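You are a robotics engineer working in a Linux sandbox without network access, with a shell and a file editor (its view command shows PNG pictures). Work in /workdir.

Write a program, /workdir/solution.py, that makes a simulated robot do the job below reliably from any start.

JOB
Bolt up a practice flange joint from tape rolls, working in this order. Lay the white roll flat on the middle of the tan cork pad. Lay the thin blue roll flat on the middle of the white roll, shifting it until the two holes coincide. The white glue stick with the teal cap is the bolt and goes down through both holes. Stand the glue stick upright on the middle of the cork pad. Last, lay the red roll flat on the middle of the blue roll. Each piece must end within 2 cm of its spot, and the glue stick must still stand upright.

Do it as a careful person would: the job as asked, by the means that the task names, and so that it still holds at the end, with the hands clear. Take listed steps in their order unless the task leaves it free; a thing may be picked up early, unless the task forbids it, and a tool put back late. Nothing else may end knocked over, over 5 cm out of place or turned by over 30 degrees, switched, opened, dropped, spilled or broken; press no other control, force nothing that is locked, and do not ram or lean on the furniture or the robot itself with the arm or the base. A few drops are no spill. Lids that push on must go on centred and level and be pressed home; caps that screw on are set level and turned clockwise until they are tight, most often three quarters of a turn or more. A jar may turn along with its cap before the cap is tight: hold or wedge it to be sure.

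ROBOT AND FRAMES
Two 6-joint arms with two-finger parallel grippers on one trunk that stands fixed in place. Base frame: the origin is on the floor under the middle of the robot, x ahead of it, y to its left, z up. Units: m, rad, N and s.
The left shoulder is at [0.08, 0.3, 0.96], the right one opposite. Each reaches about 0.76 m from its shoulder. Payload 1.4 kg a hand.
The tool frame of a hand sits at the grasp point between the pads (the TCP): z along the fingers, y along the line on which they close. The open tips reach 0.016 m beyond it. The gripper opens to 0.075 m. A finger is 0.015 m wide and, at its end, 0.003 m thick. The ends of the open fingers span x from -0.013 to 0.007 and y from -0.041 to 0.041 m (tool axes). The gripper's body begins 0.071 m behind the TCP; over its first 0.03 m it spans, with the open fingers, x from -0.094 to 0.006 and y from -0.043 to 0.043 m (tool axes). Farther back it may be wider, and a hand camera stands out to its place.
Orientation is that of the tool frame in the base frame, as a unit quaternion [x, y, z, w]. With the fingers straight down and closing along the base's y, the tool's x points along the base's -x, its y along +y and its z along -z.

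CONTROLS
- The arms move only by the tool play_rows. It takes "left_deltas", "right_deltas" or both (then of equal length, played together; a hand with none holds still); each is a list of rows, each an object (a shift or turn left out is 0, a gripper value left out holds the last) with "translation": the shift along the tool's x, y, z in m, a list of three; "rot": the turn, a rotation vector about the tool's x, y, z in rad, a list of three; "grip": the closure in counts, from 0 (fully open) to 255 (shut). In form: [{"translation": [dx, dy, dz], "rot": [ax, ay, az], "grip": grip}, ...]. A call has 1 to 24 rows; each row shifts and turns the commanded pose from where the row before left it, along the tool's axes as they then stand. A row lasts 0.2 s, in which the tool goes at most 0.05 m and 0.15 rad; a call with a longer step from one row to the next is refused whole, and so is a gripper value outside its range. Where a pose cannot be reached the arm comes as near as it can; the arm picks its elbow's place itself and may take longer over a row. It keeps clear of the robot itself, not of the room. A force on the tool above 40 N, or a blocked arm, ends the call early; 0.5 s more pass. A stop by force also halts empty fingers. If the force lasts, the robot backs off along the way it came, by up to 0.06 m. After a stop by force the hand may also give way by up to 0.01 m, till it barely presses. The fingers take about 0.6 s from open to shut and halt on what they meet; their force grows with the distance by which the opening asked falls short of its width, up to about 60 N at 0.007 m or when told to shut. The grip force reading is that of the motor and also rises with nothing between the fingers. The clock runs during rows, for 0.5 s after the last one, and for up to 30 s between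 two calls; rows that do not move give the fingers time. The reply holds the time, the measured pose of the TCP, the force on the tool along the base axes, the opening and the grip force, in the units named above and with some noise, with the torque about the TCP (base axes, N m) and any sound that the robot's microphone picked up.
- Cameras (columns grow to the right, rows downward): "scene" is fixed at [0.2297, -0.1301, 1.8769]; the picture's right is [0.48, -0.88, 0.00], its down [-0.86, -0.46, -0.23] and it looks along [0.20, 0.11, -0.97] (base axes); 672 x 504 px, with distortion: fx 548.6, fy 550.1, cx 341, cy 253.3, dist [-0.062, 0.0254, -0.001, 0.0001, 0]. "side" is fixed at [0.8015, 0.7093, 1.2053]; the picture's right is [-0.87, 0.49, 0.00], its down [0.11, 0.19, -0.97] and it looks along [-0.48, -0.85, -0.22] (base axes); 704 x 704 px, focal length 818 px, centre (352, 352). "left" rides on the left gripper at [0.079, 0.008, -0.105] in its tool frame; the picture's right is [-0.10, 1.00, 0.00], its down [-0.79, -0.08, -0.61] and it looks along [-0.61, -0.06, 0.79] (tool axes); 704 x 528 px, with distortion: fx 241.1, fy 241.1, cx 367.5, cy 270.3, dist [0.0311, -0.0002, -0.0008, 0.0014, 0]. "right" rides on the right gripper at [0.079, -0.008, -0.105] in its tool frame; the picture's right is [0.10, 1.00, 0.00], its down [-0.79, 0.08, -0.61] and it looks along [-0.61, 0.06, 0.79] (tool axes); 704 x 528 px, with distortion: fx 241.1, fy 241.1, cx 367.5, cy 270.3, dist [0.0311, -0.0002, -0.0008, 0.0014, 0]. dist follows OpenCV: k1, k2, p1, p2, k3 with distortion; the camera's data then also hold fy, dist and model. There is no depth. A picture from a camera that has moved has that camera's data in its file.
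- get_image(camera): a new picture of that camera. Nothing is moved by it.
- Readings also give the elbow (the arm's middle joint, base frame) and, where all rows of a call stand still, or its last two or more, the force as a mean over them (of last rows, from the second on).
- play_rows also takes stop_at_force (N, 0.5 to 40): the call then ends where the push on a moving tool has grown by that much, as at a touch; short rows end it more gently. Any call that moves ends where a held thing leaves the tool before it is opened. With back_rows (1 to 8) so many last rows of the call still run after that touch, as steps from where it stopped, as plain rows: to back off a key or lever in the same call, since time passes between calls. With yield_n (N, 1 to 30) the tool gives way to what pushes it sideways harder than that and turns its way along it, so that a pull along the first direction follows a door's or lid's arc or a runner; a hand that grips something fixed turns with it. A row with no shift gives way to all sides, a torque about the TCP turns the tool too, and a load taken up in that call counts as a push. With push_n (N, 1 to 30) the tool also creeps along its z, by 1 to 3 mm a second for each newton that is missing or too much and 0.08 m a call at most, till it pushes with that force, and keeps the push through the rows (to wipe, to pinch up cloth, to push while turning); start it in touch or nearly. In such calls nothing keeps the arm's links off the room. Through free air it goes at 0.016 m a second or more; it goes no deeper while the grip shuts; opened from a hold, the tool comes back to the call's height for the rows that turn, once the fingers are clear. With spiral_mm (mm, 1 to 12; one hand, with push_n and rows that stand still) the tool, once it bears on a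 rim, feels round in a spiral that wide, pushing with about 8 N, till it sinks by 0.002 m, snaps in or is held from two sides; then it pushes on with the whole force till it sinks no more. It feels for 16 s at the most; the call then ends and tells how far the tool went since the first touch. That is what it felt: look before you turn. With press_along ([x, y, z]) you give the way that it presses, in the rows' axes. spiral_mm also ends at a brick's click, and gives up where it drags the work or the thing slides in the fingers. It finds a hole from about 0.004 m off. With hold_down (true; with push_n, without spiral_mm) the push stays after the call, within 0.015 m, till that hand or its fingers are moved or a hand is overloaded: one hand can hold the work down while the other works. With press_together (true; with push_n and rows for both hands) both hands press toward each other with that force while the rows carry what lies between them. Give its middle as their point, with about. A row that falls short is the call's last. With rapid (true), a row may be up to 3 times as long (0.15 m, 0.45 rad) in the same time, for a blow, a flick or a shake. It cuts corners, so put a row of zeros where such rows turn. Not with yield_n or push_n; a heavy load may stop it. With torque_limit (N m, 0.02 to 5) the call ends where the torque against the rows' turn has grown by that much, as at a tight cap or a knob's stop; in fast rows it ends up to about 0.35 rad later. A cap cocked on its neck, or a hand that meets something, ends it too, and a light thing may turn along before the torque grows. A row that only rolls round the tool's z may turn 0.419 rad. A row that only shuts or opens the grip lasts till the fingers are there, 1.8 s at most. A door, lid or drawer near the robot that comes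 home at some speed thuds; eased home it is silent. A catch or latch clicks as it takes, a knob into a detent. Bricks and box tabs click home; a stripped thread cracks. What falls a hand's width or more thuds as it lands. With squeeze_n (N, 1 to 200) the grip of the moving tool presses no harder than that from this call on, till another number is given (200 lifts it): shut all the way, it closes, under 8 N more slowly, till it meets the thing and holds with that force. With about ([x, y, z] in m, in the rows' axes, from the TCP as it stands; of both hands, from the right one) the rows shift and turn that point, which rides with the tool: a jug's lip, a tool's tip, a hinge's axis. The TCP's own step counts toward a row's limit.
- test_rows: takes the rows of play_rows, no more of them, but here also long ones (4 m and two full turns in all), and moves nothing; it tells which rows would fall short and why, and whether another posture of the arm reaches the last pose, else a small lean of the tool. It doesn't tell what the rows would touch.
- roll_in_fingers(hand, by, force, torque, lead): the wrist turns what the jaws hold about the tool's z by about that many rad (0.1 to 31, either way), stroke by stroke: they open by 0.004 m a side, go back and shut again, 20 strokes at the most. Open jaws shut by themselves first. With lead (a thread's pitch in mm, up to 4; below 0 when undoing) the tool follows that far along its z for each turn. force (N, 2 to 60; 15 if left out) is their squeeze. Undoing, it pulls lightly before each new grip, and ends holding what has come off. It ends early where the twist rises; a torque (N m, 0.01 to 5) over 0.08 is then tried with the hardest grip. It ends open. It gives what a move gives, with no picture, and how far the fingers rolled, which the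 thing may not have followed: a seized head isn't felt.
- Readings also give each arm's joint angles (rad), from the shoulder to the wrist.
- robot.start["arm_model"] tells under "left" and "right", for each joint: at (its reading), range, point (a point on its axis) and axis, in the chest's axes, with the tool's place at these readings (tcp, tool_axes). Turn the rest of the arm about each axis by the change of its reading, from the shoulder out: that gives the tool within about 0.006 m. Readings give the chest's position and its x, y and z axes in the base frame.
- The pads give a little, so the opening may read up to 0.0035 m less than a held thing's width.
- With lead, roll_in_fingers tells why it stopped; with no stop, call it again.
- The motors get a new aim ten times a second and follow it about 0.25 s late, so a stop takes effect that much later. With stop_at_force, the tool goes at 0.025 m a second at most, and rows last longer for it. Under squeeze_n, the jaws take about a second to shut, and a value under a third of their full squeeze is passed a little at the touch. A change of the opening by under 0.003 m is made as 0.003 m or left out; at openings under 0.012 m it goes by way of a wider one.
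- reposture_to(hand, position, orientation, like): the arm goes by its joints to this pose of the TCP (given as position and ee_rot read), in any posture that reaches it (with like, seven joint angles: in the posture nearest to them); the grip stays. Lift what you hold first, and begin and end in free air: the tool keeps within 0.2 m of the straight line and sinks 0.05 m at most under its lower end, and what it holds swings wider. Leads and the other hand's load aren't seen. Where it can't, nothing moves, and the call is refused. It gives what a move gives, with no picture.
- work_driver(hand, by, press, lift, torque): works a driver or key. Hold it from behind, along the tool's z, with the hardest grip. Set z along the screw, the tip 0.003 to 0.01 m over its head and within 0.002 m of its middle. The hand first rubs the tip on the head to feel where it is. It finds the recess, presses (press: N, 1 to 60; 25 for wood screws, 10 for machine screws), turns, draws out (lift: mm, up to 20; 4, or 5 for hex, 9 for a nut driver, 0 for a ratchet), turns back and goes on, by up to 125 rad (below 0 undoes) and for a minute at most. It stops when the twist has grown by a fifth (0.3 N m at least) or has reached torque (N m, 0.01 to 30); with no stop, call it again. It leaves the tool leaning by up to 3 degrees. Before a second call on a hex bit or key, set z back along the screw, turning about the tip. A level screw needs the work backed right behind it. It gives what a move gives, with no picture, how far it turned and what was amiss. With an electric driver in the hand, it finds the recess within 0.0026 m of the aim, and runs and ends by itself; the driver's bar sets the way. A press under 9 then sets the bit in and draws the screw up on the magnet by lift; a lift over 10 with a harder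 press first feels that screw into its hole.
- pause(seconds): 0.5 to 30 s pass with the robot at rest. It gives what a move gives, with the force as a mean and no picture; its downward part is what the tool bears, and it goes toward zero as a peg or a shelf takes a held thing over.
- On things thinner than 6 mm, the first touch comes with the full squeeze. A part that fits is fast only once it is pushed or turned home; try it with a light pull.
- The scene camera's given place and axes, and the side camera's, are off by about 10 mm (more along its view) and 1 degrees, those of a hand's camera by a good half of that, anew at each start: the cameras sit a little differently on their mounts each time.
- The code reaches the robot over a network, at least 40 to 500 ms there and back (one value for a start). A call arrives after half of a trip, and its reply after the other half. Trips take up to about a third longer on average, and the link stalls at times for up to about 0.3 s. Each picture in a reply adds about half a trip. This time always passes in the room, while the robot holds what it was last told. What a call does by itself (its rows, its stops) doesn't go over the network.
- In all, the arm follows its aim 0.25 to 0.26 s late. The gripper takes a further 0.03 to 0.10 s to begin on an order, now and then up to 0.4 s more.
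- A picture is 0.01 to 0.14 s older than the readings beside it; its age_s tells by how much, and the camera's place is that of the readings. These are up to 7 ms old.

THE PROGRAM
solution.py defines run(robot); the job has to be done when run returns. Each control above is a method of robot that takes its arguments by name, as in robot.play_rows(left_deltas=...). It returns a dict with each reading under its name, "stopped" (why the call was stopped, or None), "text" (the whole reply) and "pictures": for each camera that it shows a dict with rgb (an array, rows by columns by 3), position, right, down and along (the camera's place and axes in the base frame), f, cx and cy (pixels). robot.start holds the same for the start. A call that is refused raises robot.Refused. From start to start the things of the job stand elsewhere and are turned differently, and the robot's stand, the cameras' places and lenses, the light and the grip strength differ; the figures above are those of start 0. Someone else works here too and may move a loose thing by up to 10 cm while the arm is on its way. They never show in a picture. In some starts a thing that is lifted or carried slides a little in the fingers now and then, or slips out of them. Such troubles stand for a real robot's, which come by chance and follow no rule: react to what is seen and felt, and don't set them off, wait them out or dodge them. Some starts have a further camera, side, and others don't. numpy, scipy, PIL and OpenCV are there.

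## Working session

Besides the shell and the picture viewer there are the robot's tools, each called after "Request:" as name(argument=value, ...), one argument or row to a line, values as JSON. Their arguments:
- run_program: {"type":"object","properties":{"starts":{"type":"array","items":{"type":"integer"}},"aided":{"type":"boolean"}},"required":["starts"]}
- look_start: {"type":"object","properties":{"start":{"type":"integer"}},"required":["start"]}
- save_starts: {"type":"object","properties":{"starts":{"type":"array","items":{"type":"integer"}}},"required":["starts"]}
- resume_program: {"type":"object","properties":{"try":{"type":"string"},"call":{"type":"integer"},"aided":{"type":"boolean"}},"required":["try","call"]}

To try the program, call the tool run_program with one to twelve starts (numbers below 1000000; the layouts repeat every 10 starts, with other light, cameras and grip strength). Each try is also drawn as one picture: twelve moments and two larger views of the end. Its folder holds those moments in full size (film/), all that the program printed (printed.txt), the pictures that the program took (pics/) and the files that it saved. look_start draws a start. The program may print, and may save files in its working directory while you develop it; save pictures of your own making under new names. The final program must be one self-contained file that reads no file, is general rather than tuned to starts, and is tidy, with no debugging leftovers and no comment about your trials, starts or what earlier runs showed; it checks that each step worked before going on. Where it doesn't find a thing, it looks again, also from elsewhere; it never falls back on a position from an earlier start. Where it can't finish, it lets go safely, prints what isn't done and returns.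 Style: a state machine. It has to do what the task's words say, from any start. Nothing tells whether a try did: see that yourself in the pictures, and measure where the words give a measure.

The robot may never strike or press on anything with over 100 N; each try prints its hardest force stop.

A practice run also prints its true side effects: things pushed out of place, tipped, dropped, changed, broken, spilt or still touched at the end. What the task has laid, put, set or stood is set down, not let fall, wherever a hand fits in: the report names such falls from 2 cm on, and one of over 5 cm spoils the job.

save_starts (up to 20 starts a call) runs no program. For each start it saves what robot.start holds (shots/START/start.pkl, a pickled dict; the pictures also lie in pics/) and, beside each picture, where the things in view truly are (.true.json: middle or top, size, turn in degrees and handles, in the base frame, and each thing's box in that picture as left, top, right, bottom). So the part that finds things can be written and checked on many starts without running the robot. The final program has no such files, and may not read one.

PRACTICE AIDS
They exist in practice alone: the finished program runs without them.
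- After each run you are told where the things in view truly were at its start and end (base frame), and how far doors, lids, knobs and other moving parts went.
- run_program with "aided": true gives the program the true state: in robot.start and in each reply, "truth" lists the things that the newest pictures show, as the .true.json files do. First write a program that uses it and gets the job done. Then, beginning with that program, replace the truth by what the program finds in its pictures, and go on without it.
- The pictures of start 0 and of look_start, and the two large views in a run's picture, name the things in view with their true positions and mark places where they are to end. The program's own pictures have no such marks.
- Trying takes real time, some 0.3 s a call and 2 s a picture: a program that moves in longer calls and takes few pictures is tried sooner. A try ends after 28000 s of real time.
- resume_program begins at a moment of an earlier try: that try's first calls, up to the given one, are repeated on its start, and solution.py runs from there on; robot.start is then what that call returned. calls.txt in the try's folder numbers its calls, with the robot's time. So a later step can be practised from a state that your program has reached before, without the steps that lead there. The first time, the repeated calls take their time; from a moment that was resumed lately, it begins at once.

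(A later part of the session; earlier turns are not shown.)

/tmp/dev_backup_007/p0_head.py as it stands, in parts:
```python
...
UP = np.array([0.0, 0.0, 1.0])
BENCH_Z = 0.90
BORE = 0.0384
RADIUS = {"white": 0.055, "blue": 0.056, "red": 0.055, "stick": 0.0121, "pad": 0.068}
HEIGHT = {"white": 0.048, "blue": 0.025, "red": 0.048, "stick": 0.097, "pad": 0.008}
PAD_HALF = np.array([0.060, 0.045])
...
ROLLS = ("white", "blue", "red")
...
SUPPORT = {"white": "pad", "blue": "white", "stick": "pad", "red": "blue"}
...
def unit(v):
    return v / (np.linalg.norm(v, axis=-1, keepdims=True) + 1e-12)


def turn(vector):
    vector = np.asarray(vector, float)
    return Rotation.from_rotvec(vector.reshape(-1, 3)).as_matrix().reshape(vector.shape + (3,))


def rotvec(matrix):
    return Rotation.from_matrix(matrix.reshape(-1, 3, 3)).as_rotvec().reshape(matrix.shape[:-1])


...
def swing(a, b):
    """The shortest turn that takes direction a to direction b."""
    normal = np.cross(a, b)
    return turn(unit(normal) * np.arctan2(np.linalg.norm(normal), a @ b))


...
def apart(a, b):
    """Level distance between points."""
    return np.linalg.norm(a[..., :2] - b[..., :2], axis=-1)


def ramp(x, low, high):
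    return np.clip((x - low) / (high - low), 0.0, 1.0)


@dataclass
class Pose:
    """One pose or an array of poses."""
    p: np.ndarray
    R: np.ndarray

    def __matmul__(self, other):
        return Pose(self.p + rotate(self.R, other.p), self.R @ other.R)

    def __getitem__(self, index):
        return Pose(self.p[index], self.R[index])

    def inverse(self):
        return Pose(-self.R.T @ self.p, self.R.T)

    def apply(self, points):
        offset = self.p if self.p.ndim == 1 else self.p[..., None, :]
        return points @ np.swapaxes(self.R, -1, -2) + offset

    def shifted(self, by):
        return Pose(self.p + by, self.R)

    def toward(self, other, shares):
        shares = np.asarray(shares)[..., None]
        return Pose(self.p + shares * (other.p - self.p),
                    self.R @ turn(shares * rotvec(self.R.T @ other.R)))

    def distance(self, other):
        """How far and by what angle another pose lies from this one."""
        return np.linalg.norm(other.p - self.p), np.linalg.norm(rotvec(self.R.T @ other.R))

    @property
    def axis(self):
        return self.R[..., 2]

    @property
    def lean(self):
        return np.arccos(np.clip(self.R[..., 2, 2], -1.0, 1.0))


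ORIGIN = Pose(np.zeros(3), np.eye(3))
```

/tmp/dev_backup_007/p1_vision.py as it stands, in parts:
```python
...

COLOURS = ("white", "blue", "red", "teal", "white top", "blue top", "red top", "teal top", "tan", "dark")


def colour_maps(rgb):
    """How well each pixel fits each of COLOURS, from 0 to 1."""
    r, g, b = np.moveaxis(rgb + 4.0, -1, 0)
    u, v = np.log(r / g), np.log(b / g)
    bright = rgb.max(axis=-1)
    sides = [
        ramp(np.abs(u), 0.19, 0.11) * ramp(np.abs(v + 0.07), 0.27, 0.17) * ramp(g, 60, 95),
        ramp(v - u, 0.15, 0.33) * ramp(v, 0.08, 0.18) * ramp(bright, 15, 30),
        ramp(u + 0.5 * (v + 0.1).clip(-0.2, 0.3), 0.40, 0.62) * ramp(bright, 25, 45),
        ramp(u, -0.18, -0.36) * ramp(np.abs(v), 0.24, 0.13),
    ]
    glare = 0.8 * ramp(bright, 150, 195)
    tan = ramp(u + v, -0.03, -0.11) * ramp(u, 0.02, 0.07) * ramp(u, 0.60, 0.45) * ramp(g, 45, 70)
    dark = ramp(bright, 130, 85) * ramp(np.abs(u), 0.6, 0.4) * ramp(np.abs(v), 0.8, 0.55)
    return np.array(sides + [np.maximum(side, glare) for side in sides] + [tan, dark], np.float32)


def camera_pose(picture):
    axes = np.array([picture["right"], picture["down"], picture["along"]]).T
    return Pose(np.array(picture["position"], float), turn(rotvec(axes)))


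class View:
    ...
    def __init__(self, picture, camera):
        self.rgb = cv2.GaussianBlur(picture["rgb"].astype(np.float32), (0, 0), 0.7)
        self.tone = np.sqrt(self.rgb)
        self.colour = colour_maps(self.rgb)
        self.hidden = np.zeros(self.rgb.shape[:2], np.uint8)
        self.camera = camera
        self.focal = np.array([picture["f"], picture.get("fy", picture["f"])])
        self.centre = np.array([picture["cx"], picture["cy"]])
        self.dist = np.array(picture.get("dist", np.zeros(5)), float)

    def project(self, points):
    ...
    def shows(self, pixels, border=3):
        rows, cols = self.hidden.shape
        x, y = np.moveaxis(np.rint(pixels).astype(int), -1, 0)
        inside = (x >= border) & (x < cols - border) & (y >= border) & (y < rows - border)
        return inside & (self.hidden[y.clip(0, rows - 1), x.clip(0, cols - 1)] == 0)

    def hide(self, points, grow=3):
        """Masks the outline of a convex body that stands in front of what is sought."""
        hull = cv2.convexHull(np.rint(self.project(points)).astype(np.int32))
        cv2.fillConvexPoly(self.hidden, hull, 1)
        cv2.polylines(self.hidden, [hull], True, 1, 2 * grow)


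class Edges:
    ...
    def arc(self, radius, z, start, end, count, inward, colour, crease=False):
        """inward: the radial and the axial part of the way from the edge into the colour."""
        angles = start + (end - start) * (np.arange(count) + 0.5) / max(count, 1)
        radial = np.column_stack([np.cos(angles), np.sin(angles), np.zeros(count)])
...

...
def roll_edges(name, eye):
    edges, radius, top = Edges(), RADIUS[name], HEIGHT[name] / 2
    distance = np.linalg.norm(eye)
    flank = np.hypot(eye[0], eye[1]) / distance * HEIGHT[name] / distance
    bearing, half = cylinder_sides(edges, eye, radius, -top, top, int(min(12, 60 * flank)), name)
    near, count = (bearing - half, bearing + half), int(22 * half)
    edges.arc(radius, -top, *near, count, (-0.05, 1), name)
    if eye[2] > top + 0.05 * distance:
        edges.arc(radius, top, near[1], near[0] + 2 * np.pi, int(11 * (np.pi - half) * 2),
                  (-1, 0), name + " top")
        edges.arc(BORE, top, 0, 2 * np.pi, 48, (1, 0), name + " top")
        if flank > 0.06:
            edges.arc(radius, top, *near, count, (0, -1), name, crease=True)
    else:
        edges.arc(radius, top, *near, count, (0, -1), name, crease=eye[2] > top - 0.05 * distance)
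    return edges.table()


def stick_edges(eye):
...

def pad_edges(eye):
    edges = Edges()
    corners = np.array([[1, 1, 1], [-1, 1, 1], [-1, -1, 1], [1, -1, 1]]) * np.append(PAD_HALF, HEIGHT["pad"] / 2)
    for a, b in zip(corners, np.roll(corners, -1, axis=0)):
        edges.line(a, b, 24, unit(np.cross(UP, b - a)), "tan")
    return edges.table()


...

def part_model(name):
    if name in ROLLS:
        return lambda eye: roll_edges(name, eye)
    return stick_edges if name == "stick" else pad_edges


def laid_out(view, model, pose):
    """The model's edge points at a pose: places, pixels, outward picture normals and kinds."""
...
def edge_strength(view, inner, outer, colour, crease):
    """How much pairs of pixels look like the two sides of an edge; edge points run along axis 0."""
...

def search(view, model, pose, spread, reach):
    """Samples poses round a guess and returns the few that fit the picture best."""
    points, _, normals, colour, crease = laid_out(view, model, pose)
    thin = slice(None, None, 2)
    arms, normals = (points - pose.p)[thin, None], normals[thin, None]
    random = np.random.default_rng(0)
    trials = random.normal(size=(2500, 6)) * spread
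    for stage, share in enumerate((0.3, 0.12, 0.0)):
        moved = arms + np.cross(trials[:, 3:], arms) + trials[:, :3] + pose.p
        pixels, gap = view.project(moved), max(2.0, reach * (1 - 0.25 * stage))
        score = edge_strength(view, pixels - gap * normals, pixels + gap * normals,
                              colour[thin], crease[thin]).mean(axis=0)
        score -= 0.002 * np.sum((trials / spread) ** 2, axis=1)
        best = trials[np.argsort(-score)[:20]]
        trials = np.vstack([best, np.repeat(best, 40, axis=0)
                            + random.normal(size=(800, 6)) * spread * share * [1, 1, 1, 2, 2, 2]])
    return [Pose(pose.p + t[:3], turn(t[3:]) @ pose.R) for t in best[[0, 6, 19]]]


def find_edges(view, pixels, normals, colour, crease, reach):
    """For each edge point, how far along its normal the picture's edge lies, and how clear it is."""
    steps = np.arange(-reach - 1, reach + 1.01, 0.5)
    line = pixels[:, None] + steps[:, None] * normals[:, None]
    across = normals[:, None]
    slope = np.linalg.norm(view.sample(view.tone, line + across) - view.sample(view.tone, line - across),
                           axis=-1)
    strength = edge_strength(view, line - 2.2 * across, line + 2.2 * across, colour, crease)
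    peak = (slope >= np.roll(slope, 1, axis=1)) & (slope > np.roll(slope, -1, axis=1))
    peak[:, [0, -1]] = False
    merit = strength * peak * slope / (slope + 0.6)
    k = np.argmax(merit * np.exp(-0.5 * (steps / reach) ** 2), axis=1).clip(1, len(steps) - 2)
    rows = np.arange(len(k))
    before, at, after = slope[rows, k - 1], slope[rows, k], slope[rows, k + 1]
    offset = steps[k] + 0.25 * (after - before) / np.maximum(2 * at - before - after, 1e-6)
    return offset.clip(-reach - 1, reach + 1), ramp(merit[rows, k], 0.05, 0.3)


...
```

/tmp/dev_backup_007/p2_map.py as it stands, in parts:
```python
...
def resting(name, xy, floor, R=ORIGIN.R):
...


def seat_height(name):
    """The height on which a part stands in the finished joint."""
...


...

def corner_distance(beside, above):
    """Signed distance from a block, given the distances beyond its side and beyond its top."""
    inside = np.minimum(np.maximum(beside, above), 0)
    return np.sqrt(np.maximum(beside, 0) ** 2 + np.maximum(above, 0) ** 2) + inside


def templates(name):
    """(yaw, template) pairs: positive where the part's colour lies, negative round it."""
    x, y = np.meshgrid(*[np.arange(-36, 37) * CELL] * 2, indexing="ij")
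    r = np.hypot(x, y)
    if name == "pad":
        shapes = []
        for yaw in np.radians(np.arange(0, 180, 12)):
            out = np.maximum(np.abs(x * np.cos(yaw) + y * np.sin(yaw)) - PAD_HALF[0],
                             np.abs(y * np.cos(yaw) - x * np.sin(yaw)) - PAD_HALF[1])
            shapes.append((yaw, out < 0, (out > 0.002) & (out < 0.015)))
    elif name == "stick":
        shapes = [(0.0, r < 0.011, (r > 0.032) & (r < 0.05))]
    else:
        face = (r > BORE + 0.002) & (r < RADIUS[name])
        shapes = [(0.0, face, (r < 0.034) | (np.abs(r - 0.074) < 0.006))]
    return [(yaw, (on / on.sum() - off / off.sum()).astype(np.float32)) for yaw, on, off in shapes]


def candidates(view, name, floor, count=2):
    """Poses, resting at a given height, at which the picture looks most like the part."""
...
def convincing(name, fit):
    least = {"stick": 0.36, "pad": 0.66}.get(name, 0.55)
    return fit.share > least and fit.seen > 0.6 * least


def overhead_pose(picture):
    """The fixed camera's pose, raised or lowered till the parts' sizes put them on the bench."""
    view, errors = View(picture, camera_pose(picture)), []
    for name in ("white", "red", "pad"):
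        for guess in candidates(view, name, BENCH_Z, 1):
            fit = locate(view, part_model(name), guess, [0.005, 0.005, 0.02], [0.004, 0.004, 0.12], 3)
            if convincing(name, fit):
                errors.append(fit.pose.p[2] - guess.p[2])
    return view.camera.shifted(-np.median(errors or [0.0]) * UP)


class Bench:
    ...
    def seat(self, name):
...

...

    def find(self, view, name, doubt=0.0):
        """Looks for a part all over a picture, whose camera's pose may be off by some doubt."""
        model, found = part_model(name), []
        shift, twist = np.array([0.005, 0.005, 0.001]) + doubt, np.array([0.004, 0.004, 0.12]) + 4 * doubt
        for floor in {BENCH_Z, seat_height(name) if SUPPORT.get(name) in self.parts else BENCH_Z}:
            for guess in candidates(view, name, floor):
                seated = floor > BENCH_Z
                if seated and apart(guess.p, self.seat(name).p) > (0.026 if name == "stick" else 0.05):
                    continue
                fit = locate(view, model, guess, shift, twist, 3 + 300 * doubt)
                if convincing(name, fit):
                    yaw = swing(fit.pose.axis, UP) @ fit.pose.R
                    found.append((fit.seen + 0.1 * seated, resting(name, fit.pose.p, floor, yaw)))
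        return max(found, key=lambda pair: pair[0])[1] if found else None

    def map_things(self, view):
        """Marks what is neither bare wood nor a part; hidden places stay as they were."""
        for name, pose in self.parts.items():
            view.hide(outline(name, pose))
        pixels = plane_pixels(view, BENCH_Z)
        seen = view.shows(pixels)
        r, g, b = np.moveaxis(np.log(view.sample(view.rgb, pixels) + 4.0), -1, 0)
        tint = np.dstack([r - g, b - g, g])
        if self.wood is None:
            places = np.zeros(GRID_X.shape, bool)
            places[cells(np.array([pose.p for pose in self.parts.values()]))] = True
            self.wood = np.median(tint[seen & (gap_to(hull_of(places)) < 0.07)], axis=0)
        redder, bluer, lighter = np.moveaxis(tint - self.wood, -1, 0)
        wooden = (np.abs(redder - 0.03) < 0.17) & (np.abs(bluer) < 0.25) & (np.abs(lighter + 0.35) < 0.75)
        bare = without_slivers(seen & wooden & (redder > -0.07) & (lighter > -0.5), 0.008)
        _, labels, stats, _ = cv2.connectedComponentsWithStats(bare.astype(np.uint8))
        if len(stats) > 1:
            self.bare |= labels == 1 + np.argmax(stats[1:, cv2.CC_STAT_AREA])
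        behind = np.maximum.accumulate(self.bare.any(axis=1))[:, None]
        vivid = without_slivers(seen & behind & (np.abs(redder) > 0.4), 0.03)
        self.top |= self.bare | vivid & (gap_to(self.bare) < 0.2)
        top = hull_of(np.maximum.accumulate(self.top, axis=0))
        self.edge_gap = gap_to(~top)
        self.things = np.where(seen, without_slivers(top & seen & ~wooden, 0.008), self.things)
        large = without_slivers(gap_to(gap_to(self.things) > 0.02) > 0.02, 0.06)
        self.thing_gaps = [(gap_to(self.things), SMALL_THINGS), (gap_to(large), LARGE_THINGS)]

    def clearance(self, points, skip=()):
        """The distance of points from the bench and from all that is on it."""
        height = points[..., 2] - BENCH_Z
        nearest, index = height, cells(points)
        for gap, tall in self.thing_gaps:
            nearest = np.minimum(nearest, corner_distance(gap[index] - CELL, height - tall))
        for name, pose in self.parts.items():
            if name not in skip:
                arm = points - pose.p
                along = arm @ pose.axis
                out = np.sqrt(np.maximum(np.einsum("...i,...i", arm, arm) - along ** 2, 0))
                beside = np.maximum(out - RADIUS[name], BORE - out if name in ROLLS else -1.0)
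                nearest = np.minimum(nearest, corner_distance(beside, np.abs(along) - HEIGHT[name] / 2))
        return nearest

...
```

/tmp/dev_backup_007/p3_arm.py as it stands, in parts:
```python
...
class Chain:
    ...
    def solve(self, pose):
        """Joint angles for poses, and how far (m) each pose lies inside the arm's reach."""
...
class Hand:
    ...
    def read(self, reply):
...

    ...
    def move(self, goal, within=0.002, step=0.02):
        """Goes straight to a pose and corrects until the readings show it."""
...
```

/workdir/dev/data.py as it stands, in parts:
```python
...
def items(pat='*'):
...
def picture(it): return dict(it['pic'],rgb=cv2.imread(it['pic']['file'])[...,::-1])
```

View /workdir/m.png

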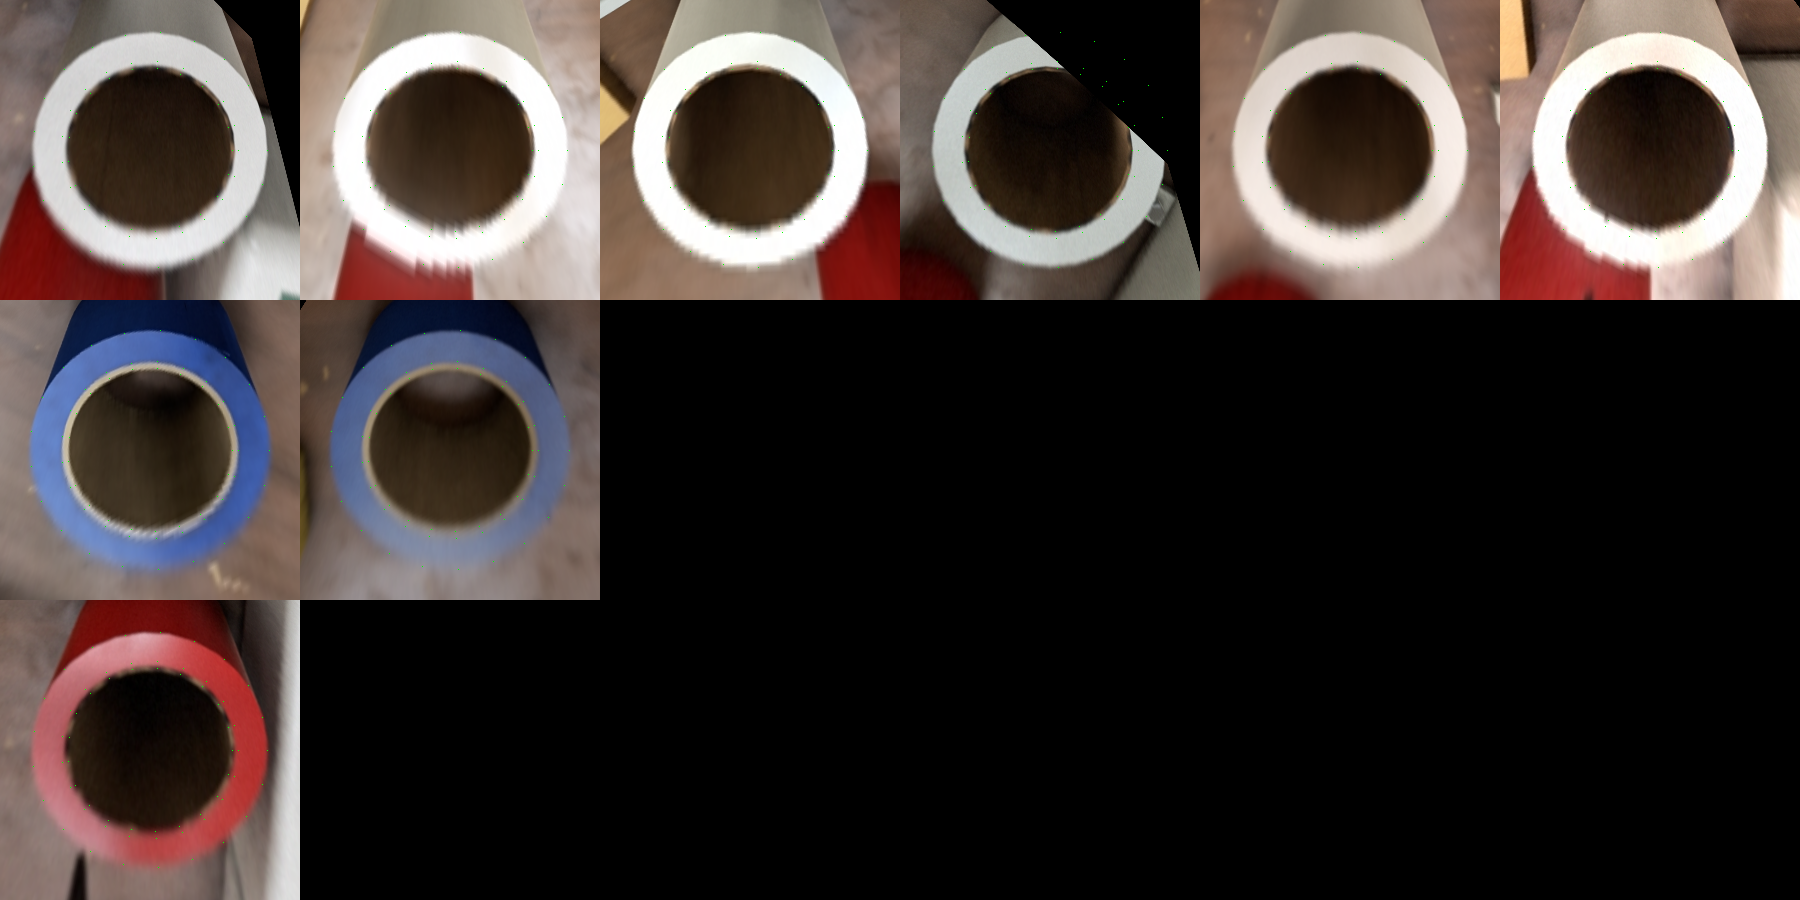

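```bash
cd /workdir/dev; python - <<'E'
import re
s=open('p1_vision.py').read()
a=s.index('def colour_maps'); b=s.index('def camera_pose')
s=s[:a]+'''def balanced(rgb):
    """The picture with the room's greys made neutral and of a set brightness."""
    pixels = rgb[::6, ::6].reshape(-1, 3) + 4.0
    pixels = pixels[(pixels.max(axis=1) < 250) & (pixels.min(axis=1) > 30)]
    tints, grey = np.log(pixels / pixels[:, 1:2]), np.zeros(3)
    for width in (0.15, 0.1, 0.07, 0.07, 0.05):
        weights = np.exp(-0.5 * np.sum((tints - grey) ** 2, axis=1) / width ** 2)
        grey = weights @ tints / weights.sum()
    gain = np.exp(-grey) * np.clip(200 / np.percentile(pixels[weights > 0.3, 1], 90), 0.8, 1.6)
    return np.minimum(rgb * gain, 255 * gain.min()).astype(np.float32)


def colour_maps(rgb):
    """How well each pixel fits each of COLOURS, from 0 to 1."""
    r, g, b = np.moveaxis(rgb + 4.0, -1, 0)
    u, v = np.log(r / g), np.log(b / g)
    bright = rgb.max(axis=-1)
    sides = [
        ramp(np.abs(u - 0.03), 0.19, 0.12) * ramp(np.abs(v + 0.05), 0.23, 0.15) * ramp(g, 45, 75),
        ramp(v - u, 0.15, 0.33) * ramp(v, 0.08, 0.18) * ramp(bright, 12, 25),
        ramp(u + 0.5 * (v + 0.05).clip(-0.2, 0.3), 0.38, 0.58) * ramp(bright, 22, 40),
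        ramp(u, -0.20, -0.38) * ramp(np.abs(v), 0.26, 0.15),
    ]
    glare = 0.8 * ramp(bright, 140, 185)
    tan = ramp(u + v, -0.03, -0.11) * ramp(u, 0.0, 0.06) * ramp(u, 0.58, 0.43) * ramp(g, 45, 70)
    dark = ramp(bright, 130, 85) * ramp(np.abs(u), 0.6, 0.4) * ramp(np.abs(v), 0.8, 0.55)
    return np.array(sides + [np.maximum(side, glare) for side in sides] + [tan, dark], np.float32)


'''+s[b:]
s=s.replace('''cv2.GaussianBlur(picture["rgb"].astype(np.float32), (0, 0), 0.7)''','''cv2.GaussianBlur(balanced(picture["rgb"]), (0, 0), 0.7)''')
s=s.replace('''edges.arc(BORE, top, 0, 2 * np.pi, 48, (1, 0), name + " top")''','''edges.arc(CORE[name], top, 0, 2 * np.pi, 48, (1, 0), name + " top")''')
s=s.replace('''def part_model(name):
    if name in ROLLS:
        return lambda eye: roll_edges(name, eye)
    return stick_edges if name == "stick" else pad_edges
''','''def part_distance(name, pose, points):
    """The signed distance of points from a part, taken as a tube or a cylinder."""
    arm = points - pose.p
    along = arm @ pose.axis
    out = np.sqrt(np.maximum(np.einsum("...i,...i", arm, arm) - along ** 2, 0))
    beside = np.maximum(out - RADIUS[name], BORE - out if name in ROLLS else -1.0)
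    return corner_distance(beside, np.abs(along) - HEIGHT[name] / 2)


def part_model(name, others=()):
    """The part's edges as seen from an eye; others: (name, pose in its frame) of what may hide them."""
    def model(eye):
        table = roll_edges(name, eye) if name in ROLLS else stick_edges(eye) if name == "stick" else pad_edges()
        for other, pose in others:
            points = table[:, None, :3]
            rays = unit(eye - points)
            reach = np.sum((pose.p - points) * rays, axis=-1, keepdims=True) + np.linspace(-0.06, 0.06, 25)[:, None]
            gaps = part_distance(other, pose, points + reach.clip(0.002, np.linalg.norm(eye)) * rays)
            table = table[gaps.min(axis=1) > -0.0003]
        return table
    return model
''')
s=s.replace('def pad_edges(eye):','def pad_edges():')
a=s.index('def search(')
b=s.index('def find_edges')
s=s[:a]+'''def search(view, model, pose, doubt):
    """Samples poses round a guess; returns the few that fit best and how many pixels they may be off."""
    points, pixels, normals, colour, crease = laid_out(view, model, pose)
    if view.shows(pixels).sum() < FEWEST_EDGES:
        return [pose], 3.0
    thin = slice(None, None, 2)
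    arms, normals, shape = (points - pose.p)[thin, None], normals[thin, None], np.linalg.cholesky(doubt).T
    random = np.random.default_rng(0)
    trials, reach = 1.3 * random.normal(size=(2500, 6)), None
    for stage, share in enumerate((0.4, 0.16, 0.0)):
        moves = trials @ shape
        moved = view.project(arms + np.cross(moves[:, 3:], arms) + moves[:, :3] + pose.p)
        reach = reach or np.clip(0.6 * np.median(np.abs(np.sum((moved - pixels[thin, None]) * normals, -1))), 3, 10)
        gap = max(2.0, reach * (1 - 0.25 * stage))
        score = edge_strength(view, moved - gap * normals, moved + gap * normals, colour[thin], crease[thin])
        best = trials[np.argsort(0.003 * np.sum(trials ** 2, axis=1) - score.mean(axis=0))[:20]]
        trials = np.vstack([best, np.repeat(best, 40, axis=0) + share * random.normal(size=(800, 6))])
    return [Pose(pose.p + move[:3], turn(move[3:]) @ pose.R) for move in best[[0, 6, 19]] @ shape] + [pose], reach


'''+s[b:]
a=s.index('@dataclass\nclass Fit')
s=s[:a]+'''@dataclass
class Fit:
    pose: Pose
    shown: int  # how many of the model's edge points are in view
    hits: float  # how many of these lie on an edge of the picture
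    change: np.ndarray  # the shift and the turn from the guess
    doubt: np.ndarray  # their covariance
    surprise: float  # their size, against what was expected

    @property
    def share(self):
        return self.hits / max(self.shown, FEWEST_EDGES)

    @property
    def merit(self):
        return self.hits - 0.4 * (self.shown - self.hits) - 0.5 * self.surprise


def refine(views, pose, guess, doubt, reach):
    """Draws the models of (view, model) pairs that share one pose onto the pictures' edges."""
    prior = np.linalg.inv(doubt)
    for reach in (reach, reach, 0.7 * reach, 0.5 * reach, 3, 2.5, 2.5):
        reach = max(reach, 2.5)
        slopes, offsets, weights, shown = [np.zeros((0, 6))], [[]], [[]], 0
        for view, model in views:
            points, pixels, normals, colour, crease = laid_out(view, model, pose)
            if not view.shows(pixels).any():
                continue
            offset, weight = find_edges(view, pixels, normals, colour, crease, reach)
            shift = np.stack([np.sum((view.project(points + 1e-5 * e) - pixels) * normals, axis=1)
                              for e in np.eye(3)], axis=1) / 1e-5
            slopes.append(np.hstack([shift, np.cross(points - pose.p, shift)]))
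            offsets.append(offset)
            weights.append(weight)
            shown += view.shows(pixels).sum()
        slope, offset, weight = (np.concatenate(a) for a in (slopes, offsets, weights))
        change, step = np.append(pose.p - guess.p, rotvec(pose.R @ guess.R.T)), np.zeros(6)
        for scale in (0.7 * reach, 0.4 * reach, 0.3 * reach):
            trust = 0.15 * weight / (1 + ((offset - slope @ step) / scale) ** 2) ** 2
            information = slope.T @ (trust[:, None] * slope) + prior
            step = np.linalg.solve(information, slope.T @ (trust * offset) - prior @ change)
        pose, change = Pose(pose.p + step[:3], turn(step[3:]) @ pose.R), change + step
    hits = np.sum(weight * ramp(np.abs(offset - slope @ step), 2.2, 1.2))
    return Fit(pose, shown, hits, change, np.linalg.inv(information), change @ prior @ change)


def locate(view, model, guess, doubt):
    """The best fit of a model near a guess; doubt is the covariance of its shift and turn."""
    starts, reach = search(view, model, guess, doubt)
    return max((refine([(view, model)], start, guess, doubt, reach) for start in starts), key=lambda fit: fit.merit)


'''
s=s.replace('''"tan", "dark")
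''','''"tan", "dark")
FEWEST_EDGES = 20
''')
open('p1_vision.py','w').write(s)

s=open('p0_head.py').read()
s=s.replace('''HEIGHT = {''','''CORE = {"white": 0.039, "blue": 0.041, "red": 0.039}  # where the tape ends and the card core begins
HEIGHT = {''',1)
s=s.replace('''@dataclass
class Pose:''','''def corner_distance(beside, above):
    """Signed distance from a block, given the distances beyond its side and beyond its top."""
    inside = np.minimum(np.maximum(beside, above), 0)
    return np.sqrt(np.maximum(beside, 0) ** 2 + np.maximum(above, 0) ** 2) + inside


def spread(shift, twist):
    """The covariance of a shift and a turn with these standard deviations."""
    return np.diag(np.append(np.broadcast_to(shift, 3), np.broadcast_to(twist, 3)) ** 2)


def lever(arm):
    """Maps a shift and a turn about one point to those about a point at an arm from it."""
    return np.block([[np.eye(3), np.cross(np.eye(3), arm).T], [np.zeros((3, 3)), np.eye(3)]])


@dataclass
class Pose:''')
open('p0_head.py','w').write(s)

s=open('p2_map.py').read()
a=s.index('def corner_distance'); b=s.index('def templates')
s=s[:a]+s[b:]
s=s.replace('''    least = {"stick": 0.36, "pad": 0.66}.get(name, 0.55)
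    return fit.share > least and fit.seen > 0.6 * least
''','''    return fit.share > {"stick": 0.4, "pad": 0.66}.get(name, 0.55)
''')
s=s.replace('''locate(view, part_model(name), guess, [0.005, 0.005, 0.02], [0.004, 0.004, 0.12], 3)''','''locate(view, part_model(name), guess, spread([0.004, 0.004, 0.02], [0.004, 0.004, 0.1]))''')
a=s.index('    def find('); b=s.index('    def map_things')
s=s[:a]+'''    def model(self, name, pose):
        """The edge model of a part at a pose, less what the other parts hide."""
        return part_model(name, [(other, pose.inverse() @ place) for other, place in self.parts.items()
                                 if other not in (name, "pad")])

    def find(self, view, name, doubt=0.0):
        """Looks for a part all over a picture, whose camera's pose may be off by some doubt."""
        found = []
        doubt = spread(np.array([0.004, 0.004, 0.001]) + doubt, np.array([0.004, 0.004, 0.1]) + 4 * doubt)
        for floor in {BENCH_Z, seat_height(name) if SUPPORT.get(name) in self.parts else BENCH_Z}:
            for guess in candidates(view, name, floor):
                seated = floor > BENCH_Z
                if seated and apart(guess.p, self.seat(name).p) > (0.026 if name == "stick" else 0.05):
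                    continue
                fit = locate(view, self.model(name, guess), guess, doubt)
                if convincing(name, fit):
                    yaw = swing(fit.pose.axis, UP) @ fit.pose.R
                    found.append((fit.share + 0.1 * seated, resting(name, fit.pose.p, floor, yaw)))
        return max(found, key=lambda pair: pair[0])[1] if found else None

'''+s[b:]
a=s.index("                arm = points - pose.p"); b=s.index("        return nearest")
s=s[:a]+"                nearest = np.minimum(nearest, part_distance(name, pose, points))\n"+s[b:]
open('p2_map.py','w').write(s)
E
cat t_scene.py t_map.py
```

```text
from lib import *
from base import things
ims=[]
for s in range(20):
    d=pickle.load(open(f'../shots/{s}/start.pkl','rb')); T=things({'truth':json.load(open(f'../shots/{s}/pics/000_scene.true.json'))}); T['stick']=T['glue']
    t0=time.time(); v=View(d['pictures']['scene']); im=bgr(d['pictures']['scene']); out=[]
    for k in ('white','blue','red','pad','stick'):
        C=candidates(v,k,0.9)
        F=[locate(v,part_model(k),c,[0.005,0.005,0.02 if k!='stick' else 0.003],[0.01,0.01,0.12 if k=='pad' else 0.01],3) for c in C]
        if not F: out.append(k+' none'); continue
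        F.sort(key=lambda f:-f.seen); f=F[0]
        out.append(f"{k} {np.rint((f.pose.p-T[k])*1e3).astype(int)} {f.seen:.2f}"+(f"/{F[1].seen:.2f}" if len(F)>1 else ''))
        overlay(im,v,part_model(k),f.pose)
    print(s,' '.join(out),round(time.time()-t0,1)); ims.append(im)
cv2.imwrite('../m.png',mont(ims[10:16],3,672))
from lib import *
ims=[]
for s in map(int,sys.argv[1:]):
    d=pickle.load(open(f'../shots/{s}/start.pkl','rb')); p=d['pictures']['scene']; v=View(p,camera_pose(p)); b=Bench(); t0=time.time()
    for k in('red','stick','blue','white','pad'):
        f=b.find(v,k,0.02 if k!='stick' else .002)
        if f is None: print(s,k,'missing')
        else: b.parts[k]=f
    b.map_things(v); print(s,b.wood,time.time()-t0)
    im=v.sample(bgr(p),plane_pixels(v,0.9)).copy()
    for m,c in((b.edge_gap>0,(0,255,255)),(b.things,(255,0,255)),(b.thing_gaps[1][0]==0,(0,0,255))):
        cv2.drawContours(im,cv2.findContours(m.astype(np.uint8),cv2.RETR_LIST,cv2.CHAIN_APPROX_NONE)[0],-1,c,1)
    ims.append(im[::-1,::-1][:,40:-40])
while len(ims)%4: ims.append(ims[0]*0)
cv2.imwrite('../m.png',np.vstack([np.hstack(ims[i:i+4]) for i in range(0,len(ims),4)]))
```

Request:
save_starts(
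  starts=[100,101,102,103,104,105,106,107,108,109,110,111,112,113,114,115,116,117,118,119],
)

```text
shots/100: start.pkl, pics/000_scene.true.json, pics/000_right.true.json, pics/000_left.true.json, pics/000_side.true.json
shots/101: start.pkl, pics/000_scene.true.json, pics/000_right.true.json, pics/000_left.true.json, pics/000_side.true.json
shots/102: start.pkl, pics/000_scene.true.json, pics/000_right.true.json, pics/000_left.true.json, pics/000_side.true.json
shots/103: start.pkl, pics/000_scene.true.json, pics/000_right.true.json, pics/000_left.true.json, pics/000_side.true.json
shots/104: start.pkl, pics/000_scene.true.json, pics/000_right.true.json, pics/000_left.true.json, pics/000_side.true.json
shots/105: start.pkl, pics/000_scene.true.json, pics/000_right.true.json, pics/000_left.true.json, pics/000_side.true.json
shots/106: start.pkl, pics/000_scene.true.json, pics/000_right.true.json, pics/000_left.true.json, pics/000_side.true.json
shots/107: start.pkl, pics/000_scene.true.json, pics/000_right.true.json, pics/000_left.true.json, pics/000_side.true.json
shots/108: start.pkl, pics/000_scene.true.json, pics/000_right.true.json, pics/000_left.true.json, pics/000_side.true.json
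shots/109: start.pkl, pics/000_scene.true.json, pics/000_right.true.json, pics/000_left.true.json, pics/000_side.true.json
shots/110: start.pkl, pics/000_scene.true.json, pics/000_right.true.json, pics/000_left.true.json, pics/000_side.true.json
shots/111: start.pkl, pics/000_scene.true.json, pics/000_right.true.json, pics/000_left.true.json, pics/000_side.true.json
shots/112: start.pkl, pics/000_scene.true.json, pics/000_right.true.json, pics/000_left.true.json, pics/000_side.true.json
shots/113: start.pkl, pics/000_scene.true.json, pics/000_right.true.json, pics/000_left.true.json, pics/000_side.true.json
shots/114: start.pkl, pics/000_scene.true.json, pics/000_right.true.json, pics/000_left.true.json, pics/000_side.true.json
shots/115: start.pkl, pics/000_scene.true.json, pics/000_right.true.json, pics/000_left.true.json, pics/000_side.true.json
shots/116: start.pkl, pics/000_scene.true.json, pics/000_right.true.json, pics/000_left.true.json, pics/000_side.true.json
shots/117: start.pkl, pics/000_scene.true.json, pics/000_right.true.json, pics/000_left.true.json, pics/000_side.true.json
shots/118: start.pkl, pics/000_scene.true.json, pics/000_right.true.json, pics/000_left.true.json, pics/000_side.true.json
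shots/119: start.pkl, pics/000_scene.true.json, pics/000_right.true.json, pics/000_left.true.json, pics/000_side.true.json
```

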